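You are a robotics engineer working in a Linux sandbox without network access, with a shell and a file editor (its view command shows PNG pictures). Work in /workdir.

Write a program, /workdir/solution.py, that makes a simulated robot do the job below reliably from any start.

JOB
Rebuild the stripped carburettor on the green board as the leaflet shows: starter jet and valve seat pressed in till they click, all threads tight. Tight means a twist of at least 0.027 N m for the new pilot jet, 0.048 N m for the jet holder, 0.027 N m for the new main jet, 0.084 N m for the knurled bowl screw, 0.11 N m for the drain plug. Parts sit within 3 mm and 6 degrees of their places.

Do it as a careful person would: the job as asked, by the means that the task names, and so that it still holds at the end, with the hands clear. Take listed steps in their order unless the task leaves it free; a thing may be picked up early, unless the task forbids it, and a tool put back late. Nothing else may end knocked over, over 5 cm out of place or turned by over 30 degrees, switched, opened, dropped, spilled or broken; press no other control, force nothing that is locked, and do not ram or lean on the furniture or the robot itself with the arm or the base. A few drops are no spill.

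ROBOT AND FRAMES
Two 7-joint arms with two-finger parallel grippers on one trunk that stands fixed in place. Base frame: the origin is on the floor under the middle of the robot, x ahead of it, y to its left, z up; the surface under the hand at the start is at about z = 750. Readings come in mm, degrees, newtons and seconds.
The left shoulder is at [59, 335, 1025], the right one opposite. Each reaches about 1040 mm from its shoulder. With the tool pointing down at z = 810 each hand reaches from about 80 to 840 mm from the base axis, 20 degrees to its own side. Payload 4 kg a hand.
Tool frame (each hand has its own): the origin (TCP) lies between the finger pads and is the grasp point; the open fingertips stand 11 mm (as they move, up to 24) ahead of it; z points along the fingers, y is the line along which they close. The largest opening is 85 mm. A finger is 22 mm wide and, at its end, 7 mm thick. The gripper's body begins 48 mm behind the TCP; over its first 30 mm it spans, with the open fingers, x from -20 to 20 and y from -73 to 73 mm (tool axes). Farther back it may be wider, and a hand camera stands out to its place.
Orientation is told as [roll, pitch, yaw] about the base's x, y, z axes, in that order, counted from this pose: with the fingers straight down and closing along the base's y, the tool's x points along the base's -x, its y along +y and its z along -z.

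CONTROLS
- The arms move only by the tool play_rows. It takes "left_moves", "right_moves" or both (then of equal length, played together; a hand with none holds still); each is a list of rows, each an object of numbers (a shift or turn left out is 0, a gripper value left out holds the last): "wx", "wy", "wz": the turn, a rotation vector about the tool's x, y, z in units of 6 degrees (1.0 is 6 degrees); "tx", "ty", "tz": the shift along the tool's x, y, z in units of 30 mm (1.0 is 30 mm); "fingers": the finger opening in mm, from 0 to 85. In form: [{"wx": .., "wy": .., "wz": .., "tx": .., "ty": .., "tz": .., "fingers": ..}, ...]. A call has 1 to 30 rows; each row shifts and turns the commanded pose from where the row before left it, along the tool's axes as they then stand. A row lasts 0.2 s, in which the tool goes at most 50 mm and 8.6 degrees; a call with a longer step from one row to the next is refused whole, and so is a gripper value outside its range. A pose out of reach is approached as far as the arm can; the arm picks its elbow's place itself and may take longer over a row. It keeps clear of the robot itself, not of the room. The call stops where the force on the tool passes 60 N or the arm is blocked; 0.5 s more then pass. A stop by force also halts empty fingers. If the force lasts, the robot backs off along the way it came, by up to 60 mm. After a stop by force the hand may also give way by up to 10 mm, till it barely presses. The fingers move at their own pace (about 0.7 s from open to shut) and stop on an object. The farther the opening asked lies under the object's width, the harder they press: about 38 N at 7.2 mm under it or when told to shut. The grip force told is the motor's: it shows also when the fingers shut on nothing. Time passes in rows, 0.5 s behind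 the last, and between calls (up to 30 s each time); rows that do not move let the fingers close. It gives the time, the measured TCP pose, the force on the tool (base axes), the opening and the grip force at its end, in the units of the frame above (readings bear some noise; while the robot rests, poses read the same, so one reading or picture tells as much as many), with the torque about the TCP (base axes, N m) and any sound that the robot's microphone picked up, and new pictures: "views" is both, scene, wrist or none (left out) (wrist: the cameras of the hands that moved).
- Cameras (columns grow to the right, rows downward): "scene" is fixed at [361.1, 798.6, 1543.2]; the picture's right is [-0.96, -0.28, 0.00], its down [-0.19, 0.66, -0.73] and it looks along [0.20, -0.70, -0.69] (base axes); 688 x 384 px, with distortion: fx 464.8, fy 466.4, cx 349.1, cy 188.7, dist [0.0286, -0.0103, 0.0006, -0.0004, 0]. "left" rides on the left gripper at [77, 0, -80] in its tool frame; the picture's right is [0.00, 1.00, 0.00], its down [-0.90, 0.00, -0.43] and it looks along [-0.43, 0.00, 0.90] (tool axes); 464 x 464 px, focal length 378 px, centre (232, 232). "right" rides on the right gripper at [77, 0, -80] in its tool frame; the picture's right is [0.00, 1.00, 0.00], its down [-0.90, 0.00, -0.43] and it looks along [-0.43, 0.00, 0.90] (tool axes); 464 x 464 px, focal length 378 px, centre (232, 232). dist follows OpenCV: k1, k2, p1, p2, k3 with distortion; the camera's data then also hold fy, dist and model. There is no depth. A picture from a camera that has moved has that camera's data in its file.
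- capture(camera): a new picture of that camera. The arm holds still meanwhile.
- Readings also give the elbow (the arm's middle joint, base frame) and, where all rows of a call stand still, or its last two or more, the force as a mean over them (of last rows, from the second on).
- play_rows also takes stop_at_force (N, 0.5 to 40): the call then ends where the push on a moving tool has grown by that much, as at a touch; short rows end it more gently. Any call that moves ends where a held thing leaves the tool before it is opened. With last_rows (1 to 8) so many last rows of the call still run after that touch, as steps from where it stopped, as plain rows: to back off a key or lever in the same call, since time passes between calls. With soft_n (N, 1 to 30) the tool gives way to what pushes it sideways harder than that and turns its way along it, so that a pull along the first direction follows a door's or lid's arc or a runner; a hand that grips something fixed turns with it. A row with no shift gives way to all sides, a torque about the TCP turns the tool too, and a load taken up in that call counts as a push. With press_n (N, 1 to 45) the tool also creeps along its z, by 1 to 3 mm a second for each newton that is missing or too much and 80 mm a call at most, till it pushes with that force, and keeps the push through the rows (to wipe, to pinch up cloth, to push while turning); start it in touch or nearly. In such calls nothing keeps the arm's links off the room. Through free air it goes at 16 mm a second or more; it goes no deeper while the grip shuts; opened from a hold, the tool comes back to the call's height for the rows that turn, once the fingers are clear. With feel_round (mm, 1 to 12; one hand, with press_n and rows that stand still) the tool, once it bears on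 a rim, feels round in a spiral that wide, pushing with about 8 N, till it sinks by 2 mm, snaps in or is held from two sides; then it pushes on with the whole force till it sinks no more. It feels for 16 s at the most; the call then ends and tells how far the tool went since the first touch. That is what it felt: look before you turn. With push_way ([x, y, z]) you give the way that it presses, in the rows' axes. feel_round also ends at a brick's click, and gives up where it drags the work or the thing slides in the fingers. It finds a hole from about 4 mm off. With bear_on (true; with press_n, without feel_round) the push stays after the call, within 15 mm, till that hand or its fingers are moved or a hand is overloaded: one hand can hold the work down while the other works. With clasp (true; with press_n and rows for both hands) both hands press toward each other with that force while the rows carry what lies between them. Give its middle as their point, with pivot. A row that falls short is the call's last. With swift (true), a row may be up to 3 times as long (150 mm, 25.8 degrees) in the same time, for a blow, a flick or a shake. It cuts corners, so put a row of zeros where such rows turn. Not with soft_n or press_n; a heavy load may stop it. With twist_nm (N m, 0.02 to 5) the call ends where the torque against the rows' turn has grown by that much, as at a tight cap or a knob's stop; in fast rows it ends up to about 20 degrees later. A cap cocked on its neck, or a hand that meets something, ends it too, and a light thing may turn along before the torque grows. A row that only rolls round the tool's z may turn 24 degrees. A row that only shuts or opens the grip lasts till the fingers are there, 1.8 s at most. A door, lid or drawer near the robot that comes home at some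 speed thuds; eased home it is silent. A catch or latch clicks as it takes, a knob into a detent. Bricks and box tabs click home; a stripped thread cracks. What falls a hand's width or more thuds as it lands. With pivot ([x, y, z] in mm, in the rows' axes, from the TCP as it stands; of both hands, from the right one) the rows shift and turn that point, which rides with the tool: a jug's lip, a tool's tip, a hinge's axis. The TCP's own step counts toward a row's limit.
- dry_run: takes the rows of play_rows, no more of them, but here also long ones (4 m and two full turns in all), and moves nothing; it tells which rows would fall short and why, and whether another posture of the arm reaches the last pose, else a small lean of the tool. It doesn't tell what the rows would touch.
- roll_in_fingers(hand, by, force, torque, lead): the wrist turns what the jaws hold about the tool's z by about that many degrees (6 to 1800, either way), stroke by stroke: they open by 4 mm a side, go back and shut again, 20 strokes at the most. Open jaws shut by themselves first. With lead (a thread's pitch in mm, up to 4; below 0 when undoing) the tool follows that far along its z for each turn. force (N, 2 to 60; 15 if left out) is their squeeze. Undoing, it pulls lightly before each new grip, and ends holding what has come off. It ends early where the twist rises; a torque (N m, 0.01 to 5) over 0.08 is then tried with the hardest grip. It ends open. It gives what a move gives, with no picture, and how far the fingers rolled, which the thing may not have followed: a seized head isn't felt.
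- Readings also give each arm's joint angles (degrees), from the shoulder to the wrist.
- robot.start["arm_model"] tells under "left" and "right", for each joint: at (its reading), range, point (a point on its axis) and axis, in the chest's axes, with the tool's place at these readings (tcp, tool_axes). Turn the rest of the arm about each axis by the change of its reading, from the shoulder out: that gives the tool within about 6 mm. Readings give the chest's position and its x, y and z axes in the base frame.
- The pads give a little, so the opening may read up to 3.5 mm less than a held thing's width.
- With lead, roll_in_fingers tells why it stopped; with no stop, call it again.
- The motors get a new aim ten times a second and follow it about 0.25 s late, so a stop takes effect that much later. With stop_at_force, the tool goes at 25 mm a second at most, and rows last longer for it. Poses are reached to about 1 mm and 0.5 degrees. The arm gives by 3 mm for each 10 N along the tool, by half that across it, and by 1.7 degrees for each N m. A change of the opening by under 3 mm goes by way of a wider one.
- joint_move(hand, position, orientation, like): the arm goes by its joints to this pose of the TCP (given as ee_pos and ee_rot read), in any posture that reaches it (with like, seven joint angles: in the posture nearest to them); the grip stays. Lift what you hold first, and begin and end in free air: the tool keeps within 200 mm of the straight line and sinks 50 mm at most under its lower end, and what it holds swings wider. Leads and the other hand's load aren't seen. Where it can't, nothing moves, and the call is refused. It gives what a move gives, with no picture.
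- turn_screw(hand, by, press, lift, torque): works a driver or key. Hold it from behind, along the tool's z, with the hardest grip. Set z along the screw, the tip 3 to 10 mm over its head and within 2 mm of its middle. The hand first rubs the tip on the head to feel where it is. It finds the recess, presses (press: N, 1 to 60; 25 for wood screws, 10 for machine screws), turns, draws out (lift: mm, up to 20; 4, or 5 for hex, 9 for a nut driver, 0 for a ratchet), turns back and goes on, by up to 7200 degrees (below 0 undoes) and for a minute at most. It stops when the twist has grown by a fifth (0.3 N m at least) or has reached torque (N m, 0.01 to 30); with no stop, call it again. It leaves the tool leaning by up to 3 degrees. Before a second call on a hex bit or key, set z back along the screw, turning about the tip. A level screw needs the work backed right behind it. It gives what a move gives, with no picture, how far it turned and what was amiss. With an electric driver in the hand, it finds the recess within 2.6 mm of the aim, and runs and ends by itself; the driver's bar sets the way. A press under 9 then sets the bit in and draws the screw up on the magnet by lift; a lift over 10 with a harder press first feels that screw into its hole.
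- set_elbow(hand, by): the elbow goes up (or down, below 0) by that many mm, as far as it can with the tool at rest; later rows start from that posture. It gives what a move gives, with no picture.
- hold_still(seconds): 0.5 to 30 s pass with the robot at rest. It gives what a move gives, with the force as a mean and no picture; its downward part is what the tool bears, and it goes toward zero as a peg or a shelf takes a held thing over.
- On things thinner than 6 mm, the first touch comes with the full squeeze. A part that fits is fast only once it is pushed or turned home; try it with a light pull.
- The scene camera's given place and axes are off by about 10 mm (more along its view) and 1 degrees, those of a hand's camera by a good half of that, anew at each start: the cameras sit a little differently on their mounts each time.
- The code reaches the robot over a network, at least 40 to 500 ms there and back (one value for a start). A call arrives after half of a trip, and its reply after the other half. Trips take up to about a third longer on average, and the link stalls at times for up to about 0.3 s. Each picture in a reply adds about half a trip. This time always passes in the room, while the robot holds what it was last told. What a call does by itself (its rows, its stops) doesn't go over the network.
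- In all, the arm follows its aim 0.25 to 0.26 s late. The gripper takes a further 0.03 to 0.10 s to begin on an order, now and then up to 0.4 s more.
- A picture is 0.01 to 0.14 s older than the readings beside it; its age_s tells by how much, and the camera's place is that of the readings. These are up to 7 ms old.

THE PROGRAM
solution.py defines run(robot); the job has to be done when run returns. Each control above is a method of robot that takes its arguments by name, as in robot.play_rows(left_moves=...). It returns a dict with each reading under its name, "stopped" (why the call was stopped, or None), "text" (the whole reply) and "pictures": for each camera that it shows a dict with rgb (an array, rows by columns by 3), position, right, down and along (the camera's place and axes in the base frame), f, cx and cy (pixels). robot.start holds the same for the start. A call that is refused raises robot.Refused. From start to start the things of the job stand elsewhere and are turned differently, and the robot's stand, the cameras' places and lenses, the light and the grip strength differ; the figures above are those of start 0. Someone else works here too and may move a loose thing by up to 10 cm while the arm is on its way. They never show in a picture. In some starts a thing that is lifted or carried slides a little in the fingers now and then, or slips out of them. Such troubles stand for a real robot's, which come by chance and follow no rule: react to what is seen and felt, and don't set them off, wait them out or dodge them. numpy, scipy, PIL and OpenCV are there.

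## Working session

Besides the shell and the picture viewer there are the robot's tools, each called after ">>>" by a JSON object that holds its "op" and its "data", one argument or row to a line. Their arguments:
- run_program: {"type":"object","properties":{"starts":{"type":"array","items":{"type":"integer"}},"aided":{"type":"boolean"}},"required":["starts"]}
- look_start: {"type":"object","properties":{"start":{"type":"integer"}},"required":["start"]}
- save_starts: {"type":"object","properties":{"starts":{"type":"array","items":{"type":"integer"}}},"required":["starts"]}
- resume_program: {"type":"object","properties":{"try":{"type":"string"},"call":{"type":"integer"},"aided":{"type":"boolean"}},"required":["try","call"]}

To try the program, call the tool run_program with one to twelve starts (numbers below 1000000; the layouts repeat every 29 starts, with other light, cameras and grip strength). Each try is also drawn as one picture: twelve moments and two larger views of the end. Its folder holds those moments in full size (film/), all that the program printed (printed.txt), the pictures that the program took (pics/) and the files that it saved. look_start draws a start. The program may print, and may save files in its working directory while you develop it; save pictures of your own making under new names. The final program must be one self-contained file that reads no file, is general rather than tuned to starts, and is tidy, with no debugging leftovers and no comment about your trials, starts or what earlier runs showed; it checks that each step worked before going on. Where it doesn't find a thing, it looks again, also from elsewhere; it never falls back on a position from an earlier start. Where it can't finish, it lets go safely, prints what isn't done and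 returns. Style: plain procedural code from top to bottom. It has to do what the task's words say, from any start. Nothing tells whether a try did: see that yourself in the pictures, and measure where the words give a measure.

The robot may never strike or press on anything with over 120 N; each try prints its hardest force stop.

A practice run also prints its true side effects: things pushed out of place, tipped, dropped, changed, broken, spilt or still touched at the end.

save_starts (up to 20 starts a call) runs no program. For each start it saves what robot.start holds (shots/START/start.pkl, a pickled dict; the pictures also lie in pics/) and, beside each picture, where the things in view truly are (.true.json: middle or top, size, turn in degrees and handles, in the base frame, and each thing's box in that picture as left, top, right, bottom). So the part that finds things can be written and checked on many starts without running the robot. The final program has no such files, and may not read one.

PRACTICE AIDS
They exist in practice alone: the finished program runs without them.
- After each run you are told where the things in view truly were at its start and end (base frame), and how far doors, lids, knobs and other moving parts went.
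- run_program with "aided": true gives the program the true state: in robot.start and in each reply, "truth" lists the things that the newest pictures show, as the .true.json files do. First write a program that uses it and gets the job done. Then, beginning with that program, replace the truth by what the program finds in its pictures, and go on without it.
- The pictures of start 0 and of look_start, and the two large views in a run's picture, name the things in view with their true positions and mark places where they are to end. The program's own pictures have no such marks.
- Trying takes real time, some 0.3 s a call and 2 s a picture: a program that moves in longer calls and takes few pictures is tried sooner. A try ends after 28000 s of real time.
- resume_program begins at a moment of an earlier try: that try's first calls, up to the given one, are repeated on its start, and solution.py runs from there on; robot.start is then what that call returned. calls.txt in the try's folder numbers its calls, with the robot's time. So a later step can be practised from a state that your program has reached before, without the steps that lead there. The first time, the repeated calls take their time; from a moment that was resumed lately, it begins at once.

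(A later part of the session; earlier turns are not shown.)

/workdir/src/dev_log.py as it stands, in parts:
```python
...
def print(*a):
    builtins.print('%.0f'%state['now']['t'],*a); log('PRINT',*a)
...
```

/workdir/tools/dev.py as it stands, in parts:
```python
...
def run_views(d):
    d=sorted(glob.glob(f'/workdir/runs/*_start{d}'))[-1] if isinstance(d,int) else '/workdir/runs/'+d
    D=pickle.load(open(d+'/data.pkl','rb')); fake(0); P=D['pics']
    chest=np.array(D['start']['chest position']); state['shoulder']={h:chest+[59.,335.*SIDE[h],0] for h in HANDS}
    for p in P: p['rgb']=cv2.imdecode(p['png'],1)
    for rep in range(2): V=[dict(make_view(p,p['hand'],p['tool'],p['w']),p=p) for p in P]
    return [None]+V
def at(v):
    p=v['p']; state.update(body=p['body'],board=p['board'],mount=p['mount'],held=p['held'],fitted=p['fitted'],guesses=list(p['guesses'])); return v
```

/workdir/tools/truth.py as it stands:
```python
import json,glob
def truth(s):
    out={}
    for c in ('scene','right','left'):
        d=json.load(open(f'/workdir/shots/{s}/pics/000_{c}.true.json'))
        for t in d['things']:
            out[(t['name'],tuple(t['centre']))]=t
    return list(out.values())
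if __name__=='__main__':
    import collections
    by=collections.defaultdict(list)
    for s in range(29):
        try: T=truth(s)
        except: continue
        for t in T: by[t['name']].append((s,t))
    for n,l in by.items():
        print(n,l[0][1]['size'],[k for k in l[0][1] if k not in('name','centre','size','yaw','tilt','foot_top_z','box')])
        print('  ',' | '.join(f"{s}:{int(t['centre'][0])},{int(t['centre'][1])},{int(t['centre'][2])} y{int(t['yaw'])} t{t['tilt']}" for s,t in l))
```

```bash
cd /workdir; ls runs | tail -14; W=190 ./lg 333 | awk '$1>170 && $1<420' | head -50; echo; W=190 ./lg 333 | awk '$1>1650' | head -50
```

```text
027_start312
027_start317
028_start319
028_start320
028_start324
028_start328
028_start332
028_start333
028_start334
028_start337
028_start338
028_start340
028_start343
028_start347
 176.5 advance touched [-0.6 -0.2 1.2]
 179.5 pressed starter jet 8 True (([-19.1, -24.6, 22.1]), ([-1.3, 1.3, 8.6]))
 183.5 body #31 d [-0.3 0.3 -0.3] 0.1 m 0.62 0.61
 183.5 seen #31 starter jet merit 0.60 miss [0. 0.3 -0.9] tilt 0.4 yaw -8 true miss [0.6 0.3 0.5] T0
 188.3 inspect #33 pilot jet -> pilot jet 0.68 [458. -8.1 769.8]; float needle 0.30 [459.7 -7.2 770.] | true (([458., -8., 769.]), 0, 141.0)
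 201.8 TAKE pilot jet right hover 0.60 cost 2.8 lean 0 u 276 grip [6. 0. 32.9] 
 208.7 grip #35 d [-0.1 0.1 -0.] tilt 0.0 m 0.54 w 7.1 g 30 true-est [0.2 0.4 0.8] T0
 212.7 grip #36 d [-0.1 -0.1 0.] tilt 0.0 m 0.56 0.54 0.31 0.30 w 7.1 g 29 true-est [0.4 -0.1 0.8] T0
 212.7 body #36 d [0.1 -0.1 0.2] 0.0 m 0.63 0.63
 217.8 advance False foot [22. 0.2 6.4] F [-0.8 -3.1 2.6]
 233.2 strokes False 23(0.08) 66[F9] total 89
 237.1 body #38 d [0. 0. 0.] 0.0 m 0.19 0.20
 237.1 PRINT Trouble with the pilot jet: the body is not where it was.
 243.4 body #40 d [0. 0. 0.] 0.0 m 0.20 0.23
 284.0 survey (300,) 16
 284.0 body (([594.1, -56.8, 762.5]), -39) 0.54 (([597., -59., 830.]), 0, -39.0)
 284.0 carry body [0. 10. 0.] -15
 312.4 body #58 d [0.5 -1.2 -0.1] 0.3 m 0.61 0.61
 312.4 carried [-0.6 -1.1 -0.1] 0.3

== /workdir/runs/028_start333
1758.5 strokes False 300 300 300 300 300 300[F7] 300[F11] 299[F16] 27(-0.05)[F13] 300 total 2727
1762.6 body #216 d [0. 0. 0.] -0.0 m 0.07 0.07
1762.6 PRINT Trouble with the second screw: the body is not where it was.
1769.3 body #218 d [0. 0. 0.] -0.0 m 0.09 0.09
1813.0 survey (300,) 16
1813.0 body (([573.8, -46.2, 762.4]), -38) 0.47 (([577., -49., 830.]), 0, -38.0)
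1835.5 strokes True 133!(-0.06) 3!(-0.05) total 136
1839.2 body #236 d [0.1 0. -0.3] -0.2 m 0.65 0.65
1839.2 seen #236 second screw merit 0.68 miss [0.1 -0.3 -0.2] tilt 0.3 yaw -4 None
1850.6 inspect #238 copper washer -> copper washer 1.06 [555.8 -263. 772.] | true (([556., -263., 772.]), 0, -90.0)
1853.3 TAKE copper washer right hover 0.82 cost 3.6 lean 0 u 172 grip [0. 0. 23.1] 
1858.8 PRINT Trouble with the copper washer: the fingers did not get it.
1868.3 body #241 d [-0.6 -0.1 -0.3] 0.1 m 0.52 0.51
1913.6 survey (260, None) 16
1913.6 search #257 copper washer 0.30 [683.6 241.1 751.]
1921.5 inspect #259 copper washer -> | true (([553., -258., 771.]), 90, -180.0)
1925.6 inspect #261 copper washer -> | true (([553., -258., 771.]), 90, -180.0)
1937.1 inspect #263 copper washer -> | true (([553., -258., 771.]), 90, -180.0)
1977.8 survey (300, None) 16
1977.8 search #279 copper washer 0.48 [685. 231.5 754.6] T37
1989.3 inspect #281 copper washer -> | true (([553., -258., 771.]), 90, -180.0)
1995.1 inspect #283 copper washer -> | true (([553., -258., 771.]), 90, -180.0)
2004.1 inspect #285 copper washer -> | true (([553., -258., 771.]), 90, -180.0)
2054.1 survey (200, None) 20
2054.1 search #305 copper washer 0.26 [446.8 -28.1 763.]
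2065.3 inspect #307 copper washer -> | true (([553., -258., 771.]), 90, -180.0)
2065.3 PRINT Trouble with the copper washer: it was not found.
2072.4 body #309 d [0.3 -0. -0.1] -0.1 m 0.62 0.62
2111.7 survey (260, None) 16
2111.7 search #325 copper washer 0.30 [691.7 245.5 755.1] T14
2123.9 inspect #327 copper washer -> | true (([553., -258., 771.]), 90, -180.0)
2127.7 inspect #329 copper washer -> | true (([553., -258., 771.]), 90, -180.0)
2136.9 inspect #331 copper washer -> | true (([553., -258., 771.]), 90, -180.0)
2176.0 survey (300, None) 16
2176.0 search #347 copper washer 0.38 [693.1 217.3 754.4] T16
2188.1 inspect #349 copper washer -> | true (([553., -258., 771.]), 90, -180.0)
2197.2 inspect #351 copper washer -> | true (([553., -258., 771.]), 90, -180.0)
2206.5 inspect #353 copper washer -> | true (([553., -258., 771.]), 90, -180.0)
2256.6 survey (200, None) 20
2256.6 search #373 
2256.6 PRINT Trouble with the copper washer: it was not found.
2268.3 body #375 d [-0. -0.1 0.1] -0.0 m 0.56 0.57
2310.2 survey (260, None) 16
2310.2 search #391 copper washer 0.29 [447.2 -28.1 763.]
2321.1 inspect #393 copper washer -> | true (([553., -258., 771.]), 90, -180.0)
2332.3 inspect #395 copper washer -> | true (([553., -258., 771.]), 90, -180.0)
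2336.8 inspect #397 copper washer -> | true (([553., -258., 771.]), 90, -180.0)
2377.6 survey (300, None) 16
2377.6 search #413 copper washer 0.29 [691.6 240.3 754.8] T11
```

```bash
cd /workdir; W=190 ./lg 319 | awk '$1>1080 && $1<1420' | head -50; echo; W=190 ./lg 334 | awk '$1>980 && $1<1200' | head -50
```

```text
1084.2 advance True foot [-47.1 0.3 41.7] F [-1.1 0.2 0.4]
1085.0 grip #109 d [0.5 -0.4 0.3] tilt 0.8 m 0.67 0.71 0.60 0.59 w 12.8 g 36 None
1085.0 body #109 d [0.2 0. 0.] 0.3 m 0.51 0.54
1089.7 advance True foot [-46.3 -0.7 41.7] F [-0.4 0.1 0.]
1090.4 grip #110 d [-0. -0.3 0.3] tilt 0.2 m 0.68 0.71 0.59 0.61 w 12.8 g 36 None
1090.4 body #110 d [0.2 -0.2 0.] 0.0 m 0.52 0.51
1097.3 advance False foot [-46. 1.6 27.3] F [-1.9 2. -0.6]
1097.3 release foot [-46. 1.6 27.3] [-1.9 2. -0.6]
1189.1 strokes False 301[F6] 301[F7] 301(-0.04) 301 301[F7] 174!(0.01) 274(-0.05)[F7] 23!(0.04) total 1975
1193.0 body #112 d [0. 0. 0.] 0.0 m 0.08 0.20
1193.0 PRINT Trouble with the second screw: the body is not where it was.
1199.6 body #114 d [0. 0. 0.] 0.0 m 0.08 0.16
1239.1 survey (300,) 16
1239.1 body (([519.3, -24.8, 762.7]), -208) 0.43 (([517., -23., 830.]), 0, 152.0)
1281.6 strokes True 300(0.04) 300 34!(-0.02) 5!(-0.07) total 640
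1285.5 body #132 d [-0.6 -0. -0.2] -0.0 m 0.52 0.51
1285.5 seen #132 second screw merit 0.66 miss [0.1 0.2 -0.6] tilt 0.4 yaw -6 None
1297.1 inspect #134 copper washer -> copper washer 1.06 [605.2 -261.8 771.9] | true (([605., -262., 772.]), 0, -90.0)
1299.7 TAKE copper washer right hover 0.83 cost 3.6 lean 0 u 172 grip [0. 0. 23.1] 
1304.9 grip #136 d [-0.1 -0.1 0.] tilt 0.0 m 0.77 w 16.7 g 36 true-est [-0.2 0.4 -0.2] T1
1310.7 grip #137 d [-0. 0.1 0.3] tilt 0.0 m 0.80 0.46 0.34 0.34 w 16.7 g 36 true-est [0.2 -0.3 -0.3] T0
1310.7 body #137 d [0.3 0.1 -0.] 0.0 m 0.60 0.59
1315.6 advance False foot [0.4 -0.6 49.8] F [-0.8 -0.4 3.1]
1315.6 release foot [0.4 -0.6 49.8] [-0.8 -0.4 3.1]
1321.8 body #139 d [-0.1 0. -0.2] -0.0 m 0.56 0.56
1321.8 seen #139 copper washer merit 0.85 miss [0.2 -0.1 0.2] tilt 0.6 yaw -2 true miss [-0.1 -0.1 1.] T0
1327.5 inspect #141 drain plug -> drain plug 0.65 [583.3 -335.3 770.9] | true (([583., -335., 771.]), 0, -56.0)
1331.8 TAKE drain plug right hover 0.59 cost 2.1 lean 0 u 63 grip [0. 0. 34.9] 
1338.7 grip #143 d [-0.2 -0.1 -0.1] tilt 0.0 m 0.69 w 13.9 g 36 true-est [-0.3 0. -0.] T1
1349.7 grip #144 d [-0.8 0. 0.] tilt 0.0 m 0.79 0.61 0.35 0.32 w 13.9 g 35 true-est [1.5 0.3 -0.4] T1
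1349.7 body #144 d [-0.6 0.2 -0.1] -0.5 m 0.52 0.53
1355.3 advance True foot [-0.6 -0.7 47.6] F [0.4 -0.1 0.7]

 983.1 TAKE float needle left hover 0.60 cost 9.9 lean 20 u 167 grip [-6.1 0. 35.] 
 990.4 grip #74 d [0.3 -0.1 0.4] tilt 0.0 m 0.66 w 4.3 g 36 true-est [-0.7 -0.1 -0.8] T2
 995.4 grip #75 d [0. -0.1 -0.1] tilt 0.0 m 0.66 0.64 0.63 0.54 w 4.3 g 36 true-est [-0.7 -0.5 -0.4] T3
 995.4 body #75 d [0.4 0.6 -0.1] 0.0 m 0.66 0.66
1002.5 advance False foot [-14.6 0.2 14.7] F [0.9 -1.7 3.3]
1002.5 release foot [-14.6 0.2 14.7] [0.9 -1.7 3.3]
1019.2 body #77 d [0.2 -0.4 0.1] -0.1 m 0.72 0.72
1019.2 seen #77 float needle merit 0.55 miss [0. -0.2 0.7] tilt 0.2 yaw -4 true miss [-0.1 -0.6 0.4] T0
1026.2 inspect #79 jet baffle -> jet baffle 0.77 [549.1 123.8 756.2]; drain plug 0.39 [550.3 124. 759.] | true (([549., 124., 756.]), 0, 44.0)
1031.8 TAKE jet baffle right hover 0.74 cost 3.2 lean 0 u 137 grip [0. 0. 30.4] 
1041.7 grip #81 d [-0.8 0.1 0.2] tilt 0.0 m 0.70 w 17.2 g 38 true-est [0.6 -0.4 -1.] T0
1047.3 grip #82 d [-0.3 -0. 0.2] tilt 0.0 m 0.68 0.69 0.38 0.34 w 17.2 g 40 true-est [0.6 0.4 -0.8] T0
1047.3 body #82 d [-0.5 -0.4 0.] 0.2 m 0.73 0.71
1055.3 advance False foot [5.3 0.5 15.5] F [0.3 0.7 2.1]
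1055.3 release foot [5.3 0.5 15.5] [0.3 0.7 2.1]
1062.5 body #84 d [0.1 -0.1 0.] -0.2 m 0.66 0.66
1062.5 seen #84 jet baffle merit 0.69 miss [0.5 0.5 -0.1] tilt 0.7 yaw -2 true miss [0.3 0.8 -0.2] T0
1076.0 inspect #86 twin float -> twin float 0.58 [682.3 259.2 762.3] | true (([682., 259., 762.]), 0, -15.0)
1082.4 TAKE twin float left hover 0.55 cost 10.6 lean 20 u 170 grip [4. 0. 34.2] 
1090.8 grip #88 d [1.2 0. -0.1] tilt 0.6 m 0.54 w 44.4 g 38 true-est [-0.4 0.4 0.8] T0
1097.3 grip #89 d [0.1 -0. 0.1] tilt 0.2 m 0.55 0.51 0.48 0.37 w 44.4 g 39 true-est [-0.4 0.5 0.8] T0
1097.3 body #89 d [0.3 0.9 -0.] -0.0 m 0.58 0.60
1105.0 HEARD pop
1105.0 advance True foot [-1.8 0.9 11.3] F [-0.2 0.3 1.]
1106.5 grip #90 d [-0. -0. 0.2] tilt 0.6 m 0.53 0.51 0.42 0.38 w 44.4 g 39 true-est [-0.6 -0.1 0.5] T1
1106.5 body #90 d [-0.2 -0.6 -0.] -0.1 m 0.61 0.60
1114.2 advance True foot [-1.5 1.7 11.6] F [0.5 0.5 1.1]
1116.4 grip #91 d [-0.1 0. 0.2] tilt 0.7 m 0.56 0.54 0.47 0.38 w 44.4 g 39 true-est [-0.1 -0. 0.9] T0
1116.4 body #91 d [0.2 0.2 -0.] 0.0 m 0.57 0.57
1124.7 advance False foot [-1.2 0. 5.8] F [-0.1 -0.2 2.9]
1124.7 release foot [-1.2 0. 5.8] [-0.1 -0.2 2.9]
1140.5 body #93 d [-0.3 0. 0.1] -0.0 m 0.71 0.71
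1140.5 seen #93 twin float merit 0.62 miss [0.3 0.4 0.5] tilt 1.4 yaw -0 true miss [0.3 0.3 -0.9] T0
1140.5 PRINT A pressed part may have come out of its catch.
1148.1 inspect #95 gasket -> gasket 1.13 [755.1 -229.7 771.8] | true (([755., -230., 772.]), 0, -90.0)
1153.2 TAKE gasket right hover 0.86 cost 3.9 lean 1 u 81 grip [0. 0. 16.5] 
1161.6 grip #97 d [0. 0.2 0.] tilt 0.9 m 0.76 w 58.7 g 39 true-est [0.2 0.3 -0.2] T0
1167.3 grip #98 d [0.2 0.1 0.3] tilt 0.6 m 0.76 0.63 0.59 0.57 w 58.7 g 38 true-est [0.6 -0.2 -0.2] T0
1167.3 body #98 d [-0.4 -0.4 0.] 0.1 m 0.65 0.65
1175.0 advance False foot [-0.4 -0.4 3.2] F [-0.7 -0.3 3.3]
1175.0 release foot [-0.4 -0.4 3.2] [-0.7 -0.3 3.3]
1182.0 body #100 d [0.3 -0. -0.1] -0.1 m 0.65 0.66
1182.0 seen #100 gasket merit 0.68 miss [-0.3 -0.3 -0.2] tilt 1.2 yaw -0 true miss [-0.5 -0.3 1.4] T1
1188.7 inspect #102 float bowl -> float bowl 0.69 [658.2 -230.8 785.3] | true (([658., -231., 786.]), 0, -90.0)
1192.2 TAKE float bowl right hover 0.62 cost 2.0 lean 0 u 80 grip [0. 0. 39.3] 
```

```bash
cd /workdir; awk '$2>1095 && $2<1192' runs/028_start319/joints.txt | cut -c1-200; W=190 ./lg 319 | awk '$1>900 && $1<1085' | head -30
```

```text
right 1097.3 [548.9, -49.3, 968.5] [-0.1, 1.7, -164.6] [14.2, 40.6, -31.6, 67.8, 21.3, 75.5, -28.8] 12.8 [-1.9, 2.0, -0.6] [0.11, 0.08, -0.05]
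right 1099.0 [549.5, -50.2, 968.8] [-0.1, 1.7, -165.1] [14.1, 40.5, -31.5, 67.8, 21.2, 75.5, -29.1] 23.5 [0.1, 0.5, -0.4] [0.01, 0.03, -0.01]
right 1099.8 [549.4, -49.3, 993.8] [-0.1, 1.7, -165.0] [14.6, 39.6, -31.6, 64.5, 20.5, 79.4, -28.3] 23.5 [0.4, -1.3, 0.2] [-0.02, 0.03, -0.01]
right 1105.0 [550.0, -48.2, 961.4] [-0.1, 0.2, 10.7] [2.9, 54.3, -68.1, 65.1, 48.9, 88.6, 130.5] 23.5 [-0.6, -0.5, -0.2] [0.0, 0.01, 0.04]
right 1105.7 [549.5, -49.6, 939.3] [-0.2, 0.1, 10.1] [2.3, 55.3, -67.2, 67.9, 49.6, 85.5, 128.8] 23.5 [-0.7, 1.2, -0.5] [0.0, 0.0, 0.03]
right 1107.5 [549.3, -47.3, 939.7] [-0.1, 0.0, 10.1] [2.5, 55.3, -67.2, 67.7, 49.5, 85.6, 128.8] 23.5 [0.3, 0.3, -0.1] [0.04, 0.0, 0.0]
right 1112.9 [550.6, -49.2, 939.1] [-0.4, -0.1, 69.3] [61.5, 55.0, 74.4, 71.3, -52.0, 88.2, -106.3] 12.8 [0.4, -6.0, -0.1] [-0.03, 0.01, -0.03]
right 1118.9 [549.1, -45.8, 937.8] [0.3, 0.0, 10.4] [2.2, 56.0, -68.4, 67.9, 50.4, 85.6, 128.4] 23.6 [0.1, -0.3, -1.1] [0.03, 0.01, 0.0]
right 1124.2 [550.3, -48.3, 937.7] [0.0, 0.0, 69.7] [61.1, 55.0, 73.8, 70.9, -51.8, 88.4, -106.2] 12.8 [3.6, -4.6, -3.2] [-0.05, -0.12, 0.01]
right 1130.1 [549.3, -45.6, 940.5] [0.4, 0.0, 10.4] [1.5, 57.8, -72.7, 67.6, 53.7, 87.9, 126.9] 23.3 [0.6, -0.1, 0.1] [0.0, 0.02, -0.05]
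right 1135.4 [551.2, -49.1, 939.9] [0.1, 0.2, 69.4] [60.8, 54.8, 73.5, 70.3, -51.4, 88.7, -106.9] 12.4 [2.7, -4.8, 0.5] [-0.04, -0.06, -0.04]
right 1141.5 [548.9, -45.5, 935.4] [0.6, 0.2, 10.1] [1.5, 57.4, -70.9, 68.0, 52.3, 86.5, 127.2] 23.6 [0.0, 0.5, -0.4] [-0.05, 0.0, 0.02]
right 1147.0 [550.5, -48.3, 936.0] [-0.2, 0.2, 69.4] [59.5, 51.7, 66.1, 71.0, -45.9, 84.2, -109.7] 12.3 [1.9, -5.3, 1.0] [-0.12, -0.05, -0.01]
right 1153.0 [549.8, -45.3, 938.4] [0.9, 0.2, 10.3] [1.2, 58.2, -73.0, 67.7, 53.7, 87.7, 126.8] 23.8 [-0.3, -0.6, 0.7] [-0.03, -0.01, 0.01]
right 1158.4 [551.9, -48.8, 938.3] [-0.2, -0.3, 69.3] [60.5, 53.7, 71.3, 71.1, -50.1, 86.8, -107.4] 12.3 [2.5, -6.1, 0.2] [-0.08, -0.03, 0.0]
right 1164.3 [546.4, -44.0, 935.5] [0.5, 0.3, 10.2] [2.2, 56.0, -68.2, 68.3, 50.1, 85.2, 128.1] 23.8 [0.1, -0.4, 0.7] [-0.01, -0.05, -0.01]
right 1170.5 [554.3, -52.6, 936.9] [0.2, 0.2, -164.6] [38.9, 40.1, 18.6, 69.9, -12.2, 71.7, -5.3] 12.5 [4.2, -0.2, -3.5] [-0.05, -0.03, 0.01]
right 1173.5 [548.6, -47.2, 937.6] [-0.2, 0.1, -44.3] [2.1, 56.3, -69.0, 67.9, 51.0, 86.3, 73.5] 23.5 [0.1, 0.3, 0.4] [-0.01, 0.01, 0.02]
right 1179.4 [550.2, -52.5, 936.8] [-0.6, 0.1, 41.8] [61.0, 53.8, 71.7, 71.7, -49.7, 86.5, -134.7] 12.7 [1.7, -6.0, -2.2] [-0.13, 0.0, -0.05]
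right 1185.4 [548.5, -43.1, 935.9] [0.2, 0.6, -17.5] [1.8, 58.6, -73.1, 67.3, 54.2, 88.2, 98.7] 23.5 [-1.1, 0.2, 0.0] [0.0, -0.02, -0.01]
right 1187.0 [544.8, -39.6, 934.7] [-0.3, 1.3, -40.2] [5.4, 51.9, -57.3, 67.4, 40.7, 81.3, 82.8] 0.2 [-2.3, 0.7, 0.6] [0.0, 0.04, 0.04]
right 1188.3 [544.9, -39.5, 934.7] [-0.4, 1.3, -40.3] [5.4, 51.9, -57.3, 67.3, 40.7, 81.3, 82.7] 23.9 [0.1, -0.2, -1.2] [-0.01, 0.03, -0.01]
right 1189.1 [544.3, -39.5, 958.8] [-0.3, 1.3, -40.3] [5.9, 50.5, -57.6, 64.8, 39.6, 84.2, 83.8] 23.9 [-0.5, -0.2, -0.6] [-0.02, 0.01, 0.0]
right 1190.1 [553.8, -54.7, 991.8] [0.0, 0.0, -40.0] [5.3, 48.4, -57.7, 61.6, 39.3, 88.0, 86.7] 85.0 [1.1, 0.8, 0.8] [-0.02, 0.01, -0.03]
 903.0 TAKE float bowl right hover 0.55 cost 2.2 lean 0 u 42 grip [0. 0. 39.3] 
 909.0 grip #92 d [-0.2 -0.1 -0.4] tilt 0.5 m 0.51 w 58.2 g 35 true-est [-0.5 -0.3 -0.3] T0
 914.2 grip #93 d [0.1 -0. 0.] tilt 0.2 m 0.59 0.43 0.28 0.27 w 58.2 g 35 true-est [0.2 0.3 -0.3] T0
 914.2 body #93 d [0.2 -0. -0.] -0.3 m 0.62 0.62
 921.7 advance True foot [-0.3 -0.4 3.3] F [-0.5 -0.2 0.4]
 921.7 release foot [-0.3 -0.4 3.3] [-0.5 -0.2 0.4]
 927.4 body #95 d [-0. -0. 0.] 0.2 m 0.59 0.59
 927.4 seen #95 float bowl merit 0.60 miss [-0.2 -0.1 0.9] tilt 0.1 yaw -1 true miss [0.1 -0.1 1.2] T0
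 933.0 inspect #97 first screw -> first screw 0.93 [675.5 -262.4 793.4] | true None
 934.9 TAKE first screw right hover 0.67 cost 2.6 lean 0 u 113 grip [0. 0. 74.4] 
 941.7 grip #99 d [-2.2 0.4 0.1] tilt 1.7 m 0.33 w 12.8 g 36 None
 946.5 grip #100 d [0.8 0.9 0.3] tilt 1.4 m 0.73 0.73 0.64 0.63 w 13.3 g 36 None
 946.5 body #100 d [0.1 0.1 -0.1] 0.1 m 0.73 0.73
 950.9 advance True foot [45.3 -1. 41.2] F [-0.2 0.2 -0.5]
 951.7 grip #101 d [1.5 0.7 0.3] tilt 1.7 m 0.73 0.73 0.65 0.57 w 13.3 g 36 None
 951.7 body #101 d [-0. -0. -0.] 0.1 m 0.74 0.75
 957.8 advance False foot [47. 0.5 27.9] F [0.2 -0.1 0.1]
 957.8 release foot [47. 0.5 27.9] [0.2 -0.1 0.1]
1054.3 strokes True 300 301 301 300 300 300 300 126!(-0.04) 5!(-0.08) total 2234
1058.5 body #103 d [-0.3 0.6 0.2] 0.2 m 0.45 0.45
1058.5 seen #103 first screw merit 0.59 miss [-0.2 0.3 0.1] tilt 0.3 yaw -3 None
1064.6 inspect #105 second screw -> second screw 1.02 [675.3 -307.5 793.4] | true None
1067.5 TAKE second screw right hover 0.69 cost 2.6 lean 0 u 177 grip [0. 0. 74.4] 
1073.1 grip #107 d [-1.9 0.2 0.1] tilt 1.7 m 0.29 w 12.8 g 35 None
1078.5 grip #108 d [0.8 -0.5 0.4] tilt 1.1 m 0.71 0.73 0.64 0.63 w 12.8 g 36 None
1078.5 body #108 d [1. 0.2 0.] 0.1 m 0.49 0.51
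1084.2 advance True foot [-47.1 0.3 41.7] F [-1.1 0.2 0.4]
```

```bash
cd /workdir; awk '$2>1660 && $2<1760' runs/028_start333/joints.txt | cut -c1-200; W=190 ./lg 333 | awk '$1>1500 && $1<1760' | head -30
```

```text
right 1661.3 [567.2, -12.8, 939.5] [0.3, -0.1, 11.4] [8.0, 58.9, -67.8, 58.9, 52.4, 89.1, 131.1] 23.2 [1.0, -0.6, -0.3] [0.02, 0.05, -0.01]
right 1666.9 [567.0, -10.6, 938.4] [0.1, -0.2, 71.5] [57.1, 54.3, 63.4, 61.5, -46.8, 87.7, -113.7] 12.9 [-1.6, 4.0, 0.1] [0.14, 0.04, 0.02]
right 1672.6 [567.5, -13.6, 939.9] [-0.2, 0.0, 11.4] [8.0, 59.7, -69.4, 58.5, 54.1, 90.4, 130.5] 23.6 [0.1, -1.2, 0.3] [-0.02, 0.03, -0.01]
right 1678.2 [566.2, -10.9, 939.2] [0.0, 0.0, 71.7] [58.1, 55.5, 66.9, 61.6, -49.3, 89.1, -112.3] 13.0 [-1.7, 3.7, 0.5] [0.0, -0.05, 0.02]
right 1683.8 [567.2, -14.6, 937.4] [-0.1, -0.3, 11.6] [7.8, 59.1, -68.1, 59.4, 53.0, 89.1, 130.8] 23.4 [0.3, 0.1, 0.3] [-0.03, 0.0, -0.01]
right 1689.2 [566.0, -10.3, 937.0] [0.0, -0.3, 71.5] [57.4, 54.3, 63.6, 62.1, -47.0, 87.3, -113.5] 12.6 [0.3, 4.5, 0.2] [0.18, 0.0, 0.02]
right 1695.4 [567.4, -15.9, 937.4] [-0.3, -0.2, 11.5] [7.6, 59.7, -69.5, 59.3, 54.4, 90.0, 130.2] 23.7 [0.6, -0.8, -0.2] [0.01, 0.03, 0.03]
right 1701.2 [565.5, -10.7, 938.0] [0.2, -0.1, 71.9] [58.5, 56.4, 69.1, 61.8, -51.3, 90.1, -111.2] 12.3 [-1.6, 5.4, 0.0] [0.1, 0.11, -0.01]
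right 1707.2 [569.1, -15.5, 936.5] [-0.4, -0.2, 11.8] [9.5, 56.2, -60.1, 59.0, 46.7, 86.1, 134.2] 23.4 [-0.7, 0.2, -0.6] [-0.01, -0.02, 0.0]
right 1712.7 [566.7, -8.9, 936.0] [0.1, -0.2, 71.7] [57.8, 55.3, 65.6, 61.7, -48.7, 88.3, -112.8] 12.9 [-1.2, 7.3, -0.1] [0.15, -0.03, -0.02]
right 1718.8 [567.9, -15.9, 937.2] [-0.5, 0.0, 11.8] [8.7, 57.6, -63.9, 59.0, 49.6, 87.9, 132.8] 23.7 [0.6, 3.6, 0.7] [0.09, -0.05, -0.01]
right 1724.4 [563.9, -10.8, 937.2] [0.1, -0.2, 72.4] [58.1, 54.9, 65.6, 62.4, -48.4, 88.1, -111.8] 12.4 [-4.1, 9.5, 3.3] [0.25, -0.01, 0.0]
right 1730.9 [570.5, -16.2, 936.9] [-0.6, -0.2, 11.6] [8.8, 57.6, -63.6, 58.6, 49.8, 87.8, 132.8] 24.4 [-0.6, 5.6, -0.4] [0.05, -0.08, -0.02]
right 1740.1 [566.7, -8.3, 940.1] [0.2, -0.1, 72.7] [57.0, 54.4, 63.4, 60.9, -46.9, 88.1, -112.9] 12.7 [-3.3, 13.4, 7.9] [0.26, 0.12, 0.0]
right 1742.7 [561.9, -3.0, 935.3] [0.6, 0.0, 73.9] [57.5, 54.6, 62.9, 61.1, -46.8, 87.9, -112.3] 23.6 [0.1, -0.4, 0.0] [-0.01, -0.02, -0.03]
right 1744.1 [567.6, -8.7, 938.8] [1.4, -0.3, 45.6] [57.6, 56.7, 69.2, 60.9, -52.6, 91.2, -137.2] 12.7 [-2.5, 11.6, 4.5] [0.18, 0.05, -0.05]
right 1750.7 [564.7, -19.1, 934.1] [-1.0, 0.1, -14.4] [8.3, 58.2, -65.1, 59.5, 50.7, 88.7, 105.8] 23.4 [-9.0, 2.8, 0.9] [0.0, 0.21, -0.19]
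right 1756.4 [569.1, -21.3, 934.1] [-0.8, 0.5, 44.9] [58.2, 56.4, 68.5, 62.5, -49.8, 89.0, -137.6] 0.0 [-0.5, -0.1, 0.2] [0.04, -0.03, 0.02]
right 1757.7 [567.8, -19.0, 932.6] [-0.5, 0.5, 45.1] [58.2, 56.4, 68.2, 62.5, -49.9, 89.0, -137.6] 24.3 [-2.3, 2.9, -1.2] [0.08, 0.02, -0.03]
right 1758.5 [570.0, -21.4, 958.8] [-0.7, 0.6, 45.0] [57.2, 54.9, 68.5, 59.4, -48.6, 92.0, -138.9] 24.1 [-0.4, 0.0, 0.3] [-0.02, -0.02, 0.0]
right 1759.8 [567.5, -7.6, 989.1] [-0.4, 0.0, 62.8] [56.0, 52.3, 65.0, 54.6, -45.8, 94.3, -125.4] 84.9 [0.1, -0.8, -0.1] [-0.02, 0.01, 0.01]
1505.1 advance False foot [47.9 0.2 29.7] F [-1.5 0.2 3.]
1505.1 release foot [47.9 0.2 29.7] [-1.5 0.2 3.]
1607.8 strokes True 301[F6] 301 301 301 301(0.05) 300 300 134!(-0.07) 6!(-0.03) total 2245
1611.7 body #209 d [0.7 0.3 0.1] -0.0 m 0.59 0.60
1611.7 seen #209 first screw merit 0.67 miss [-0. -0.2 -0.1] tilt 0.7 yaw 5 None
1616.9 inspect #211 second screw -> second screw 0.98 [625.4 -307. 793.7] | true None
1622.0 TAKE second screw right hover 0.70 cost 2.5 lean 0 u 147 grip [0. 0. 74.4] 
1629.8 grip #213 d [-3.4 -0. 0.] tilt 3.0 m 0.27 w 12.7 g 30 None
1634.5 grip #214 d [0. -0.2 0.2] tilt 0.3 m 0.69 0.65 0.55 0.57 w 12.7 g 30 None
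1634.5 body #214 d [0.3 -0.2 -0.] 0.1 m 0.62 0.62
1640.6 advance False foot [-46. -1.4 27.4] F [0.4 0.6 -0.5]
1640.6 release foot [-46. -1.4 27.4] [0.4 0.6 -0.5]
1758.5 strokes False 300 300 300 300 300 300[F7] 300[F11] 299[F16] 27(-0.05)[F13] 300 total 2727
```

```bash
cd /workdir; export OMP_NUM_THREADS=1; cat tools/dev.py | head -70; cat /tmp/s.py; grep -n "pop\|snap" runs/028_start334/log.txt; ls runs/028_start334
```

```text
import time,sys,glob,pickle,json,os
sys.path.insert(0,'/workdir/tools')
for _f in sorted(glob.glob('/workdir/src/[0-9]*.py')): exec(compile(open(_f).read(),_f,'exec'))
from vw import tile
from truth import truth
np.set_printoptions(suppress=True,precision=2,linewidth=200)
class FakeRobot:
    def __init__(s,n): s.start=pickle.load(open(f'/workdir/shots/{n%29}/start.pkl','rb'))
def fake(n=0): begin(FakeRobot(n))
def load(path):
    P=pickle.load(open(path,'rb'))
    for h in HANDS: state['offsets'][h]=[]
    for rep in range(2):
        V=[dict(make_view(p,p['hand'],p['tool'] if 'tool' in p else frame(*p['tcp']),p['w']),name=p.get('name')) for p in P]
    return V
def draw(view,items,centre=None,half=40,s=5,others=(),text=None):
    if centre is None:
        centre=apply(items[0][1],np.vstack([b['corners'] for b in items[0][0]['solids']]).mean(0))
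    c=project(view,centre) if len(centre)==3 else np.array(centre,float)
    M=np.array([[s,0,(half-c[0])*s],[0,s,(half-c[1])*s]],float)
    im=cv2.warpAffine((view['rgb'][...,::-1]*255).astype(np.uint8),M,(int(2*half*s),)*2,flags=cv2.INTER_CUBIC)
    for shape,pose in items:
        e=shown_edges(view,shape,pose,others)
        for q in project(view,apply(pose,e[:,:3])):
            cv2.circle(im,tuple(int(v*16) for v in (M@np.r_[q,1])),14,(255,0,255),-1,cv2.LINE_AA,4)
    if text: cv2.putText(im,text,(2,14),0,.45,(0,255,255))
    return im
def mounts0():
    fake(0); state['mount']['left']=np.array([2.3,2.8,-0.1,0.27,-0.43,-0.06]); state['mount']['right']=np.array([5.2,1.1,-2.4,0.27,0.11,-0.2])
def opt(name,f,d,vs,pose,spread=[2,2,1,.01,.01,10],steps=(1,.5,.25),first=(8,5,3,2,1.5),reach=(1.5,)):
    d=np.array(d,float)
    pose,m=fit_pose(vs,f(d),pose,spread,first)
    for step in steps:
      for rep in range(2):
        for k in range(len(d)):
            for s in(-step,step):
                d2=d.copy(); d2[k]+=s
                p2,m2=fit_pose(vs,f(d2),pose,spread,reach)
                if m2>m+3e-4: d,pose,m=d2,p2,m2
    print(name,d,pose[:3,3],yaw_of(pose),angle_between(pose[:3,2],Z),round(m,2))
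    return d,pose
def fitdims(name,f,d,vs,pose,spread,dspread,reaches=(8,5,3,2,1.5,1.5)):
    vs=[v for v in vs if len(shown_edges(v,f(np.array(d,float)),pose))>12]
    """Gauss-Newton on dimensions and pose; edge rows must keep their count under small changes"""
    d=np.array(d,float); d0=d.copy(); ch=np.zeros(6); sp=np.r_[spread,dspread]
    for reach in reaches:
        sh=f(d); sh['edges']=np.c_[sh['edges'],np.arange(len(sh['edges']))]; P=nudged(pose,ch)
        F=[]
        for v in vs:
            e=shown_edges(v,sh,P); F.append((e[:,14].astype(int),e[:,13],*find_edges(v,e,P,reach)))
        def miss(E,P): return np.concatenate([((project(v,apply(P,E[q[0],:3]))-q[2])*q[3]).sum(1) for v,q in zip(vs,F)])
        m=miss(sh['edges'],P); J=[(miss(sh['edges'],nudged(pose,ch+c))-m)/.01 for c in .01*np.eye(6)]
        for k in range(len(d)):
            for s in(1e-4,-1e-4):
                E=f(d+s*np.eye(len(d))[k])['edges']
                if len(E)==len(sh['edges']) and abs(E[:,:3]-sh['edges'][:,:3]).max()<.01: J.append((miss(E,P)-m)/s); break
            else: J.append(0*m); print('stuck',k)
        J=np.array(J).T; L=np.concatenate([q[1] for q in F]); S=np.concatenate([q[4] for q in F]); x=np.zeros(len(sp))
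        for _ in range(4):
            w=np.sqrt(L)*S/(1+((m+J@x)/(reach/3))**2)
            x=np.linalg.solve(J.T*w@J+np.diag(sp**-2.),-np.r_[ch,d-d0]*sp**-2.-J.T@(w*m))
        ch+=x[:6]; d+=x[6:]
    P=nudged(pose,ch); print(name,d,P[:3,3],'yaw %.1f tilt %.1f'%(yaw_of(P),angle_between(P[:3,2],Z)),'match %.2f'%fit_pose(vs,f(d),P,spread,(1.5,))[1])
    return d,P
def run_views(d):
    d=sorted(glob.glob(f'/workdir/runs/*_start{d}'))[-1] if isinstance(d,int) else '/workdir/runs/'+d
    D=pickle.load(open(d+'/data.pkl','rb')); fake(0); P=D['pics']
    chest=np.array(D['start']['chest position']); state['shoulder']={h:chest+[59.,335.*SIDE[h],0] for h in HANDS}
    for p in P: p['rgb']=cv2.imdecode(p['png'],1)
    for rep in range(2): V=[dict(make_view(p,p['hand'],p['tool'],p['w']),p=p) for p in P]
exec(open('/workdir/tools/dev.py').read())
# usage: s.py START half pic:name ...
V=run_views(int(sys.argv[1])); half=int(sys.argv[2]); ims=[]
for a in sys.argv[3:]:
    i,_,n=a.partition(':'); v=at(V[int(i)]); n=n.replace('_',' ')
    if not n: ims.append(cv2.resize(np.uint8(v['rgb'][...,::-1]*255),(480,480))); cv2.putText(ims[-1],i,(2,14),0,.45,(0,255,255)); continue
    if n=='held': c=centre(state['held']['name'],v['tool']@state['held']['grip'])
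    elif n in PLACES: c=centre(n,state['body']@home(n))
    elif n[0]=='@':
        t=v['p']['truth']; t=[x for x in (t['things'] if isinstance(t,dict) else t) if n[1:] in x['name']][0]; c=np.array(t['centre'],float); print(i,t['name'],t['centre'],t['tilt'],t['yaw'])
    else: c=np.array(eval(n),float)
    ims.append(draw(v,[],c,half=half,s=240/half,text=i))
k=min(4,len(ims)); ims+=[ims[0]*0]*(-len(ims)%k)
cv2.imwrite('/tmp/a.png',np.vstack([np.hstack(ims[j:j+k]) for j in range(0,len(ims),k)]))
17: 167.1    HEARD snap
50: 591.8    HEARD snap
105:1105.0    HEARD pop
calls.txt
data.pkl
film
film.png
joints.txt
log.txt
pics
printed.txt
solution.py
times.txt
```

```bash
cd /workdir; grep -h "HEARD" runs/028_*/log.txt | awk '{$1="";print}' | sort | uniq -c; grep -B3 -A3 "HEARD.*pop" runs/028_*/log.txt | cut -c1-220 | sed 's/  */ /g'
```

```text
      4  HEARD pop
      1  HEARD pop, pop
     24  HEARD snap
      3  HEARD thud
runs/028_start320/log.txt- 483.4 body #38 d [0.1 0. 0.1] -0.1 m 0.64 0.63
runs/028_start320/log.txt- 491.4 advance True foot [-14.2 0.3 7.9] F [ 0.3 -0.7 0.4]
runs/028_start320/log.txt- 491.4 release foot [-14.2 0.3 7.9] [ 0.3 -0.7 0.4]
runs/028_start320/log.txt: 492.9 HEARD pop
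runs/028_start320/log.txt- 504.5 HEARD snap
runs/028_start320/log.txt- 504.5 advance touched [0.6 0. 1.3]
runs/028_start320/log.txt- 508.1 pressed valve seat 8 True (array([-8.9, 0. , 18.3]), array([-2.3, -1. , 8.3]))
--
runs/028_start333/log.txt-1115.2 grip #130 d [0.5 0. 0. ] tilt 0.0 m 0.45 w 4.7 g 27 true-est [-1. -0. -1.2] T1
runs/028_start333/log.txt-1121.2 grip #131 d [ 0.3 0. -0.9] tilt 0.0 m 0.61 0.34 0.47 0.44 w 4.7 g 27 true-est [-1.6 -0.4 -0. ] T1
runs/028_start333/log.txt-1121.2 body #131 d [ 0.3 -0.1 -0. ] -0.1 m 0.68 0.68
runs/028_start333/log.txt:1128.8 HEARD pop
runs/028_start333/log.txt-1128.8 advance False foot [-14.9 -0.2 12.3] F [ 2.1 -1.5 1.4]
runs/028_start333/log.txt-1128.8 release foot [-14.9 -0.2 12.3] [ 2.1 -1.5 1.4]
runs/028_start333/log.txt-1135.1 body #133 d [-0.2 0.1 -0.3] -0.1 m 0.63 0.63
--
runs/028_start334/log.txt-1090.8 grip #88 d [ 1.2 0. -0.1] tilt 0.6 m 0.54 w 44.4 g 38 true-est [-0.4 0.4 0.8] T0
runs/028_start334/log.txt-1097.3 grip #89 d [ 0.1 -0. 0.1] tilt 0.2 m 0.55 0.51 0.48 0.37 w 44.4 g 39 true-est [-0.4 0.5 0.8] T0
runs/028_start334/log.txt-1097.3 body #89 d [ 0.3 0.9 -0. ] -0.0 m 0.58 0.60
runs/028_start334/log.txt:1105.0 HEARD pop
runs/028_start334/log.txt-1105.0 advance True foot [-1.8 0.9 11.3] F [-0.2 0.3 1. ]
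runs/028_start334/log.txt-1106.5 grip #90 d [-0. -0. 0.2] tilt 0.6 m 0.53 0.51 0.42 0.38 w 44.4 g 39 true-est [-0.6 -0.1 0.5] T1
runs/028_start334/log.txt-1106.5 body #90 d [-0.2 -0.6 -0. ] -0.1 m 0.61 0.60
--
runs/028_start338/log.txt- 862.6 body #73 d [ 0.1 -0.7 -0.1] -0.2 m 0.60 0.60
runs/028_start338/log.txt- 867.8 advance False foot [-15.6 0.5 13.4] F [ 1.7 -2.4 0.6]
runs/028_start338/log.txt- 867.8 release foot [-15.6 0.5 13.4] [ 1.7 -2.4 0.6]
runs/028_start338/log.txt: 868.8 HEARD pop, pop
runs/028_start338/log.txt- 873.8 body #75 d [-0. 0.7 0.2] 0.1 m 0.58 0.58
runs/028_start338/log.txt- 873.8 seen #75 float needle merit 0.41 miss [-0.2 -0. 1.8] tilt 0.1 yaw -5 true miss [-0.2 -0.8 1.4] T0
runs/028_start338/log.txt- 879.6 HEARD snap
--
runs/028_start338/log.txt-1233.8 body #150 d [0. 0. 0.] -0.0 m 0.15 0.15
runs/028_start338/log.txt-1276.5 survey (300,) 16
runs/028_start338/log.txt-1276.5 body (array([591.5, 72.2, 762.2]), -159) 0.18 (array([588., 71., 830.]), 0, -159.0)
runs/028_start338/log.txt:1298.8 HEARD pop
runs/028_start338/log.txt-1325.0 survey (260,) 16
runs/028_start338/log.txt-1325.0 body (array([591.8, 71.7, 762.2]), -158) 0.15 (array([588., 71., 830.]), 0, -160.0)
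runs/028_start338/log.txt-1325.0 PRINT Giving up: the carburettor's body was not found.
```

```bash
cd /workdir; export OMP_NUM_THREADS=1; cat > /tmp/t.py <<'E'
exec(open('/workdir/tools/dev.py').read())
V=run_views(int(sys.argv[1]))
for i in range(int(sys.argv[2]),int(sys.argv[3])+1):
    v=at(V[i]); t=v['p']['truth']; T=t['things'] if isinstance(t,dict) else t
    print(i,'%.0f'%v['p']['t'],'; '.join('%s %s T%s y%s'%(x['name'][-12:],x['centre'],x['tilt'],x['yaw']) for x in T if any(k in x['name'] for k in sys.argv[4:])))
E
python3 /tmp/t.py 334 76 100 starter seat needle twin;  python3 /tmp/s.py 334 110 89:valve_seat 90:valve_seat 91:valve_seat 92:valve_seat
```

```text
76 1016 float needle [676.0, -85.0, 884.0] T0 y73.0; twin float [682.0, 259.0, 762.0] T0 y-15.0; starter jet [658.0, -78.0, 878.0] T0 y-39.0; t valve seat [676.0, -85.0, 878.0] T0 y-19.0
77 1019 float needle [676.0, -85.0, 884.0] T0 y73.0; twin float [682.0, 259.0, 762.0] T0 y-15.0; starter jet [658.0, -78.0, 878.0] T0 y-39.0; t valve seat [676.0, -85.0, 878.0] T0 y-19.0
78 1023 float needle [676.0, -85.0, 884.0] T0 y73.0; twin float [682.0, 259.0, 762.0] T0 y-15.0; starter jet [658.0, -78.0, 878.0] T0 y-39.0; t valve seat [676.0, -85.0, 878.0] T0 y-19.0
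79 1026 float needle [676.0, -85.0, 884.0] T0 y73.0; twin float [682.0, 259.0, 762.0] T0 y-15.0; starter jet [658.0, -78.0, 878.0] T0 y-39.0; t valve seat [676.0, -85.0, 878.0] T0 y-19.0
80 1032 float needle [676.0, -85.0, 884.0] T0 y73.0; twin float [682.0, 259.0, 762.0] T0 y-15.0; starter jet [658.0, -78.0, 878.0] T0 y-39.0; t valve seat [676.0, -85.0, 878.0] T0 y-19.0
81 1042 float needle [676.0, -85.0, 884.0] T0 y73.0; twin float [682.0, 259.0, 762.0] T0 y-15.0; starter jet [658.0, -78.0, 878.0] T0 y-39.0; t valve seat [676.0, -85.0, 878.0] T0 y-19.0
82 1047 float needle [676.0, -85.0, 884.0] T0 y73.0; twin float [682.0, 259.0, 762.0] T0 y-15.0; starter jet [658.0, -78.0, 878.0] T0 y-39.0; t valve seat [676.0, -85.0, 878.0] T0 y-19.0
83 1059 float needle [676.0, -85.0, 884.0] T0 y73.0; twin float [682.0, 259.0, 762.0] T0 y-15.0; starter jet [658.0, -78.0, 878.0] T0 y-39.0; t valve seat [676.0, -85.0, 878.0] T0 y-19.0
84 1062 float needle [676.0, -85.0, 884.0] T0 y73.0; twin float [682.0, 259.0, 762.0] T0 y-15.0; starter jet [658.0, -78.0, 878.0] T0 y-39.0; t valve seat [676.0, -85.0, 878.0] T0 y-19.0
85 1072 float needle [676.0, -85.0, 884.0] T0 y73.0; twin float [682.0, 259.0, 762.0] T0 y-15.0; starter jet [658.0, -78.0, 878.0] T0 y-39.0; t valve seat [676.0, -85.0, 878.0] T0 y-19.0
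86 1076 float needle [676.0, -85.0, 884.0] T0 y73.0; twin float [682.0, 259.0, 762.0] T0 y-15.0; starter jet [658.0, -78.0, 878.0] T0 y-39.0; t valve seat [676.0, -85.0, 878.0] T0 y-19.0
87 1082 float needle [676.0, -85.0, 884.0] T0 y73.0; twin float [682.0, 259.0, 762.0] T0 y-15.0; starter jet [658.0, -78.0, 878.0] T0 y-39.0; t valve seat [676.0, -85.0, 878.0] T0 y-19.0
88 1091 float needle [676.0, -85.0, 884.0] T0 y73.0; twin float [683.0, 258.0, 762.0] T0 y-16.0; starter jet [658.0, -78.0, 878.0] T0 y-39.0; t valve seat [676.0, -85.0, 878.0] T0 y-19.0
89 1097 float needle [676.0, -85.0, 884.0] T0 y73.0; twin float [678.0, -99.0, 924.0] T0 y-90.0; starter jet [658.0, -78.0, 878.0] T0 y-39.0; t valve seat [676.0, -85.0, 878.0] T0 y-19.0
90 1106 float needle [676.0, -85.0, 884.0] T0 y73.0; twin float [676.0, -99.0, 910.0] T1 y-90.0; starter jet [658.0, -78.0, 877.0] T2 y-39.0; t valve seat [676.0, -85.0, 878.0] T0 y-19.0
91 1116 float needle [676.0, -85.0, 884.0] T0 y73.0; twin float [676.0, -100.0, 910.0] T0 y-90.0; starter jet [658.0, -78.0, 877.0] T2 y-38.0; t valve seat [676.0, -85.0, 878.0] T0 y-19.0
92 1137 float needle [676.0, -85.0, 884.0] T0 y73.0; twin float [677.0, -99.0, 883.0] T0 y-90.0; starter jet [658.0, -78.0, 877.0] T2 y-38.0; t valve seat [676.0, -85.0, 878.0] T0 y-19.0
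93 1140 float needle [676.0, -85.0, 884.0] T0 y73.0; twin float [677.0, -99.0, 883.0] T0 y-90.0; starter jet [658.0, -78.0, 877.0] T2 y-38.0; t valve seat [676.0, -85.0, 878.0] T0 y-19.0
94 1145 float needle [676.0, -85.0, 884.0] T0 y73.0; twin float [677.0, -99.0, 883.0] T0 y-90.0; starter jet [658.0, -78.0, 877.0] T2 y-38.0; t valve seat [676.0, -85.0, 878.0] T0 y-19.0
95 1148 float needle [676.0, -85.0, 884.0] T0 y73.0; twin float [677.0, -99.0, 883.0] T0 y-90.0; starter jet [658.0, -78.0, 877.0] T2 y-38.0; t valve seat [676.0, -85.0, 878.0] T0 y-19.0
96 1153 float needle [676.0, -85.0, 884.0] T0 y73.0; twin float [677.0, -99.0, 883.0] T0 y-90.0; starter jet [658.0, -78.0, 877.0] T2 y-38.0; t valve seat [676.0, -85.0, 878.0] T0 y-19.0
97 1162 float needle [676.0, -85.0, 884.0] T0 y73.0; twin float [677.0, -99.0, 883.0] T0 y-90.0; starter jet [658.0, -78.0, 877.0] T2 y-38.0; t valve seat [676.0, -85.0, 878.0] T0 y-19.0
98 1167 float needle [676.0, -85.0, 884.0] T0 y73.0; twin float [677.0, -99.0, 883.0] T0 y-90.0; starter jet [658.0, -78.0, 877.0] T2 y-38.0; t valve seat [676.0, -85.0, 878.0] T0 y-19.0
99 1179 float needle [676.0, -85.0, 884.0] T0 y73.0; twin float [677.0, -99.0, 883.0] T0 y-90.0; starter jet [658.0, -78.0, 877.0] T2 y-38.0; t valve seat [676.0, -85.0, 878.0] T0 y-19.0
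100 1182 float needle [676.0, -85.0, 884.0] T0 y73.0; twin float [677.0, -99.0, 883.0] T0 y-90.0; starter jet [658.0, -78.0, 877.0] T2 y-38.0; t valve seat [676.0, -85.0, 878.0] T0 y-19.0
```

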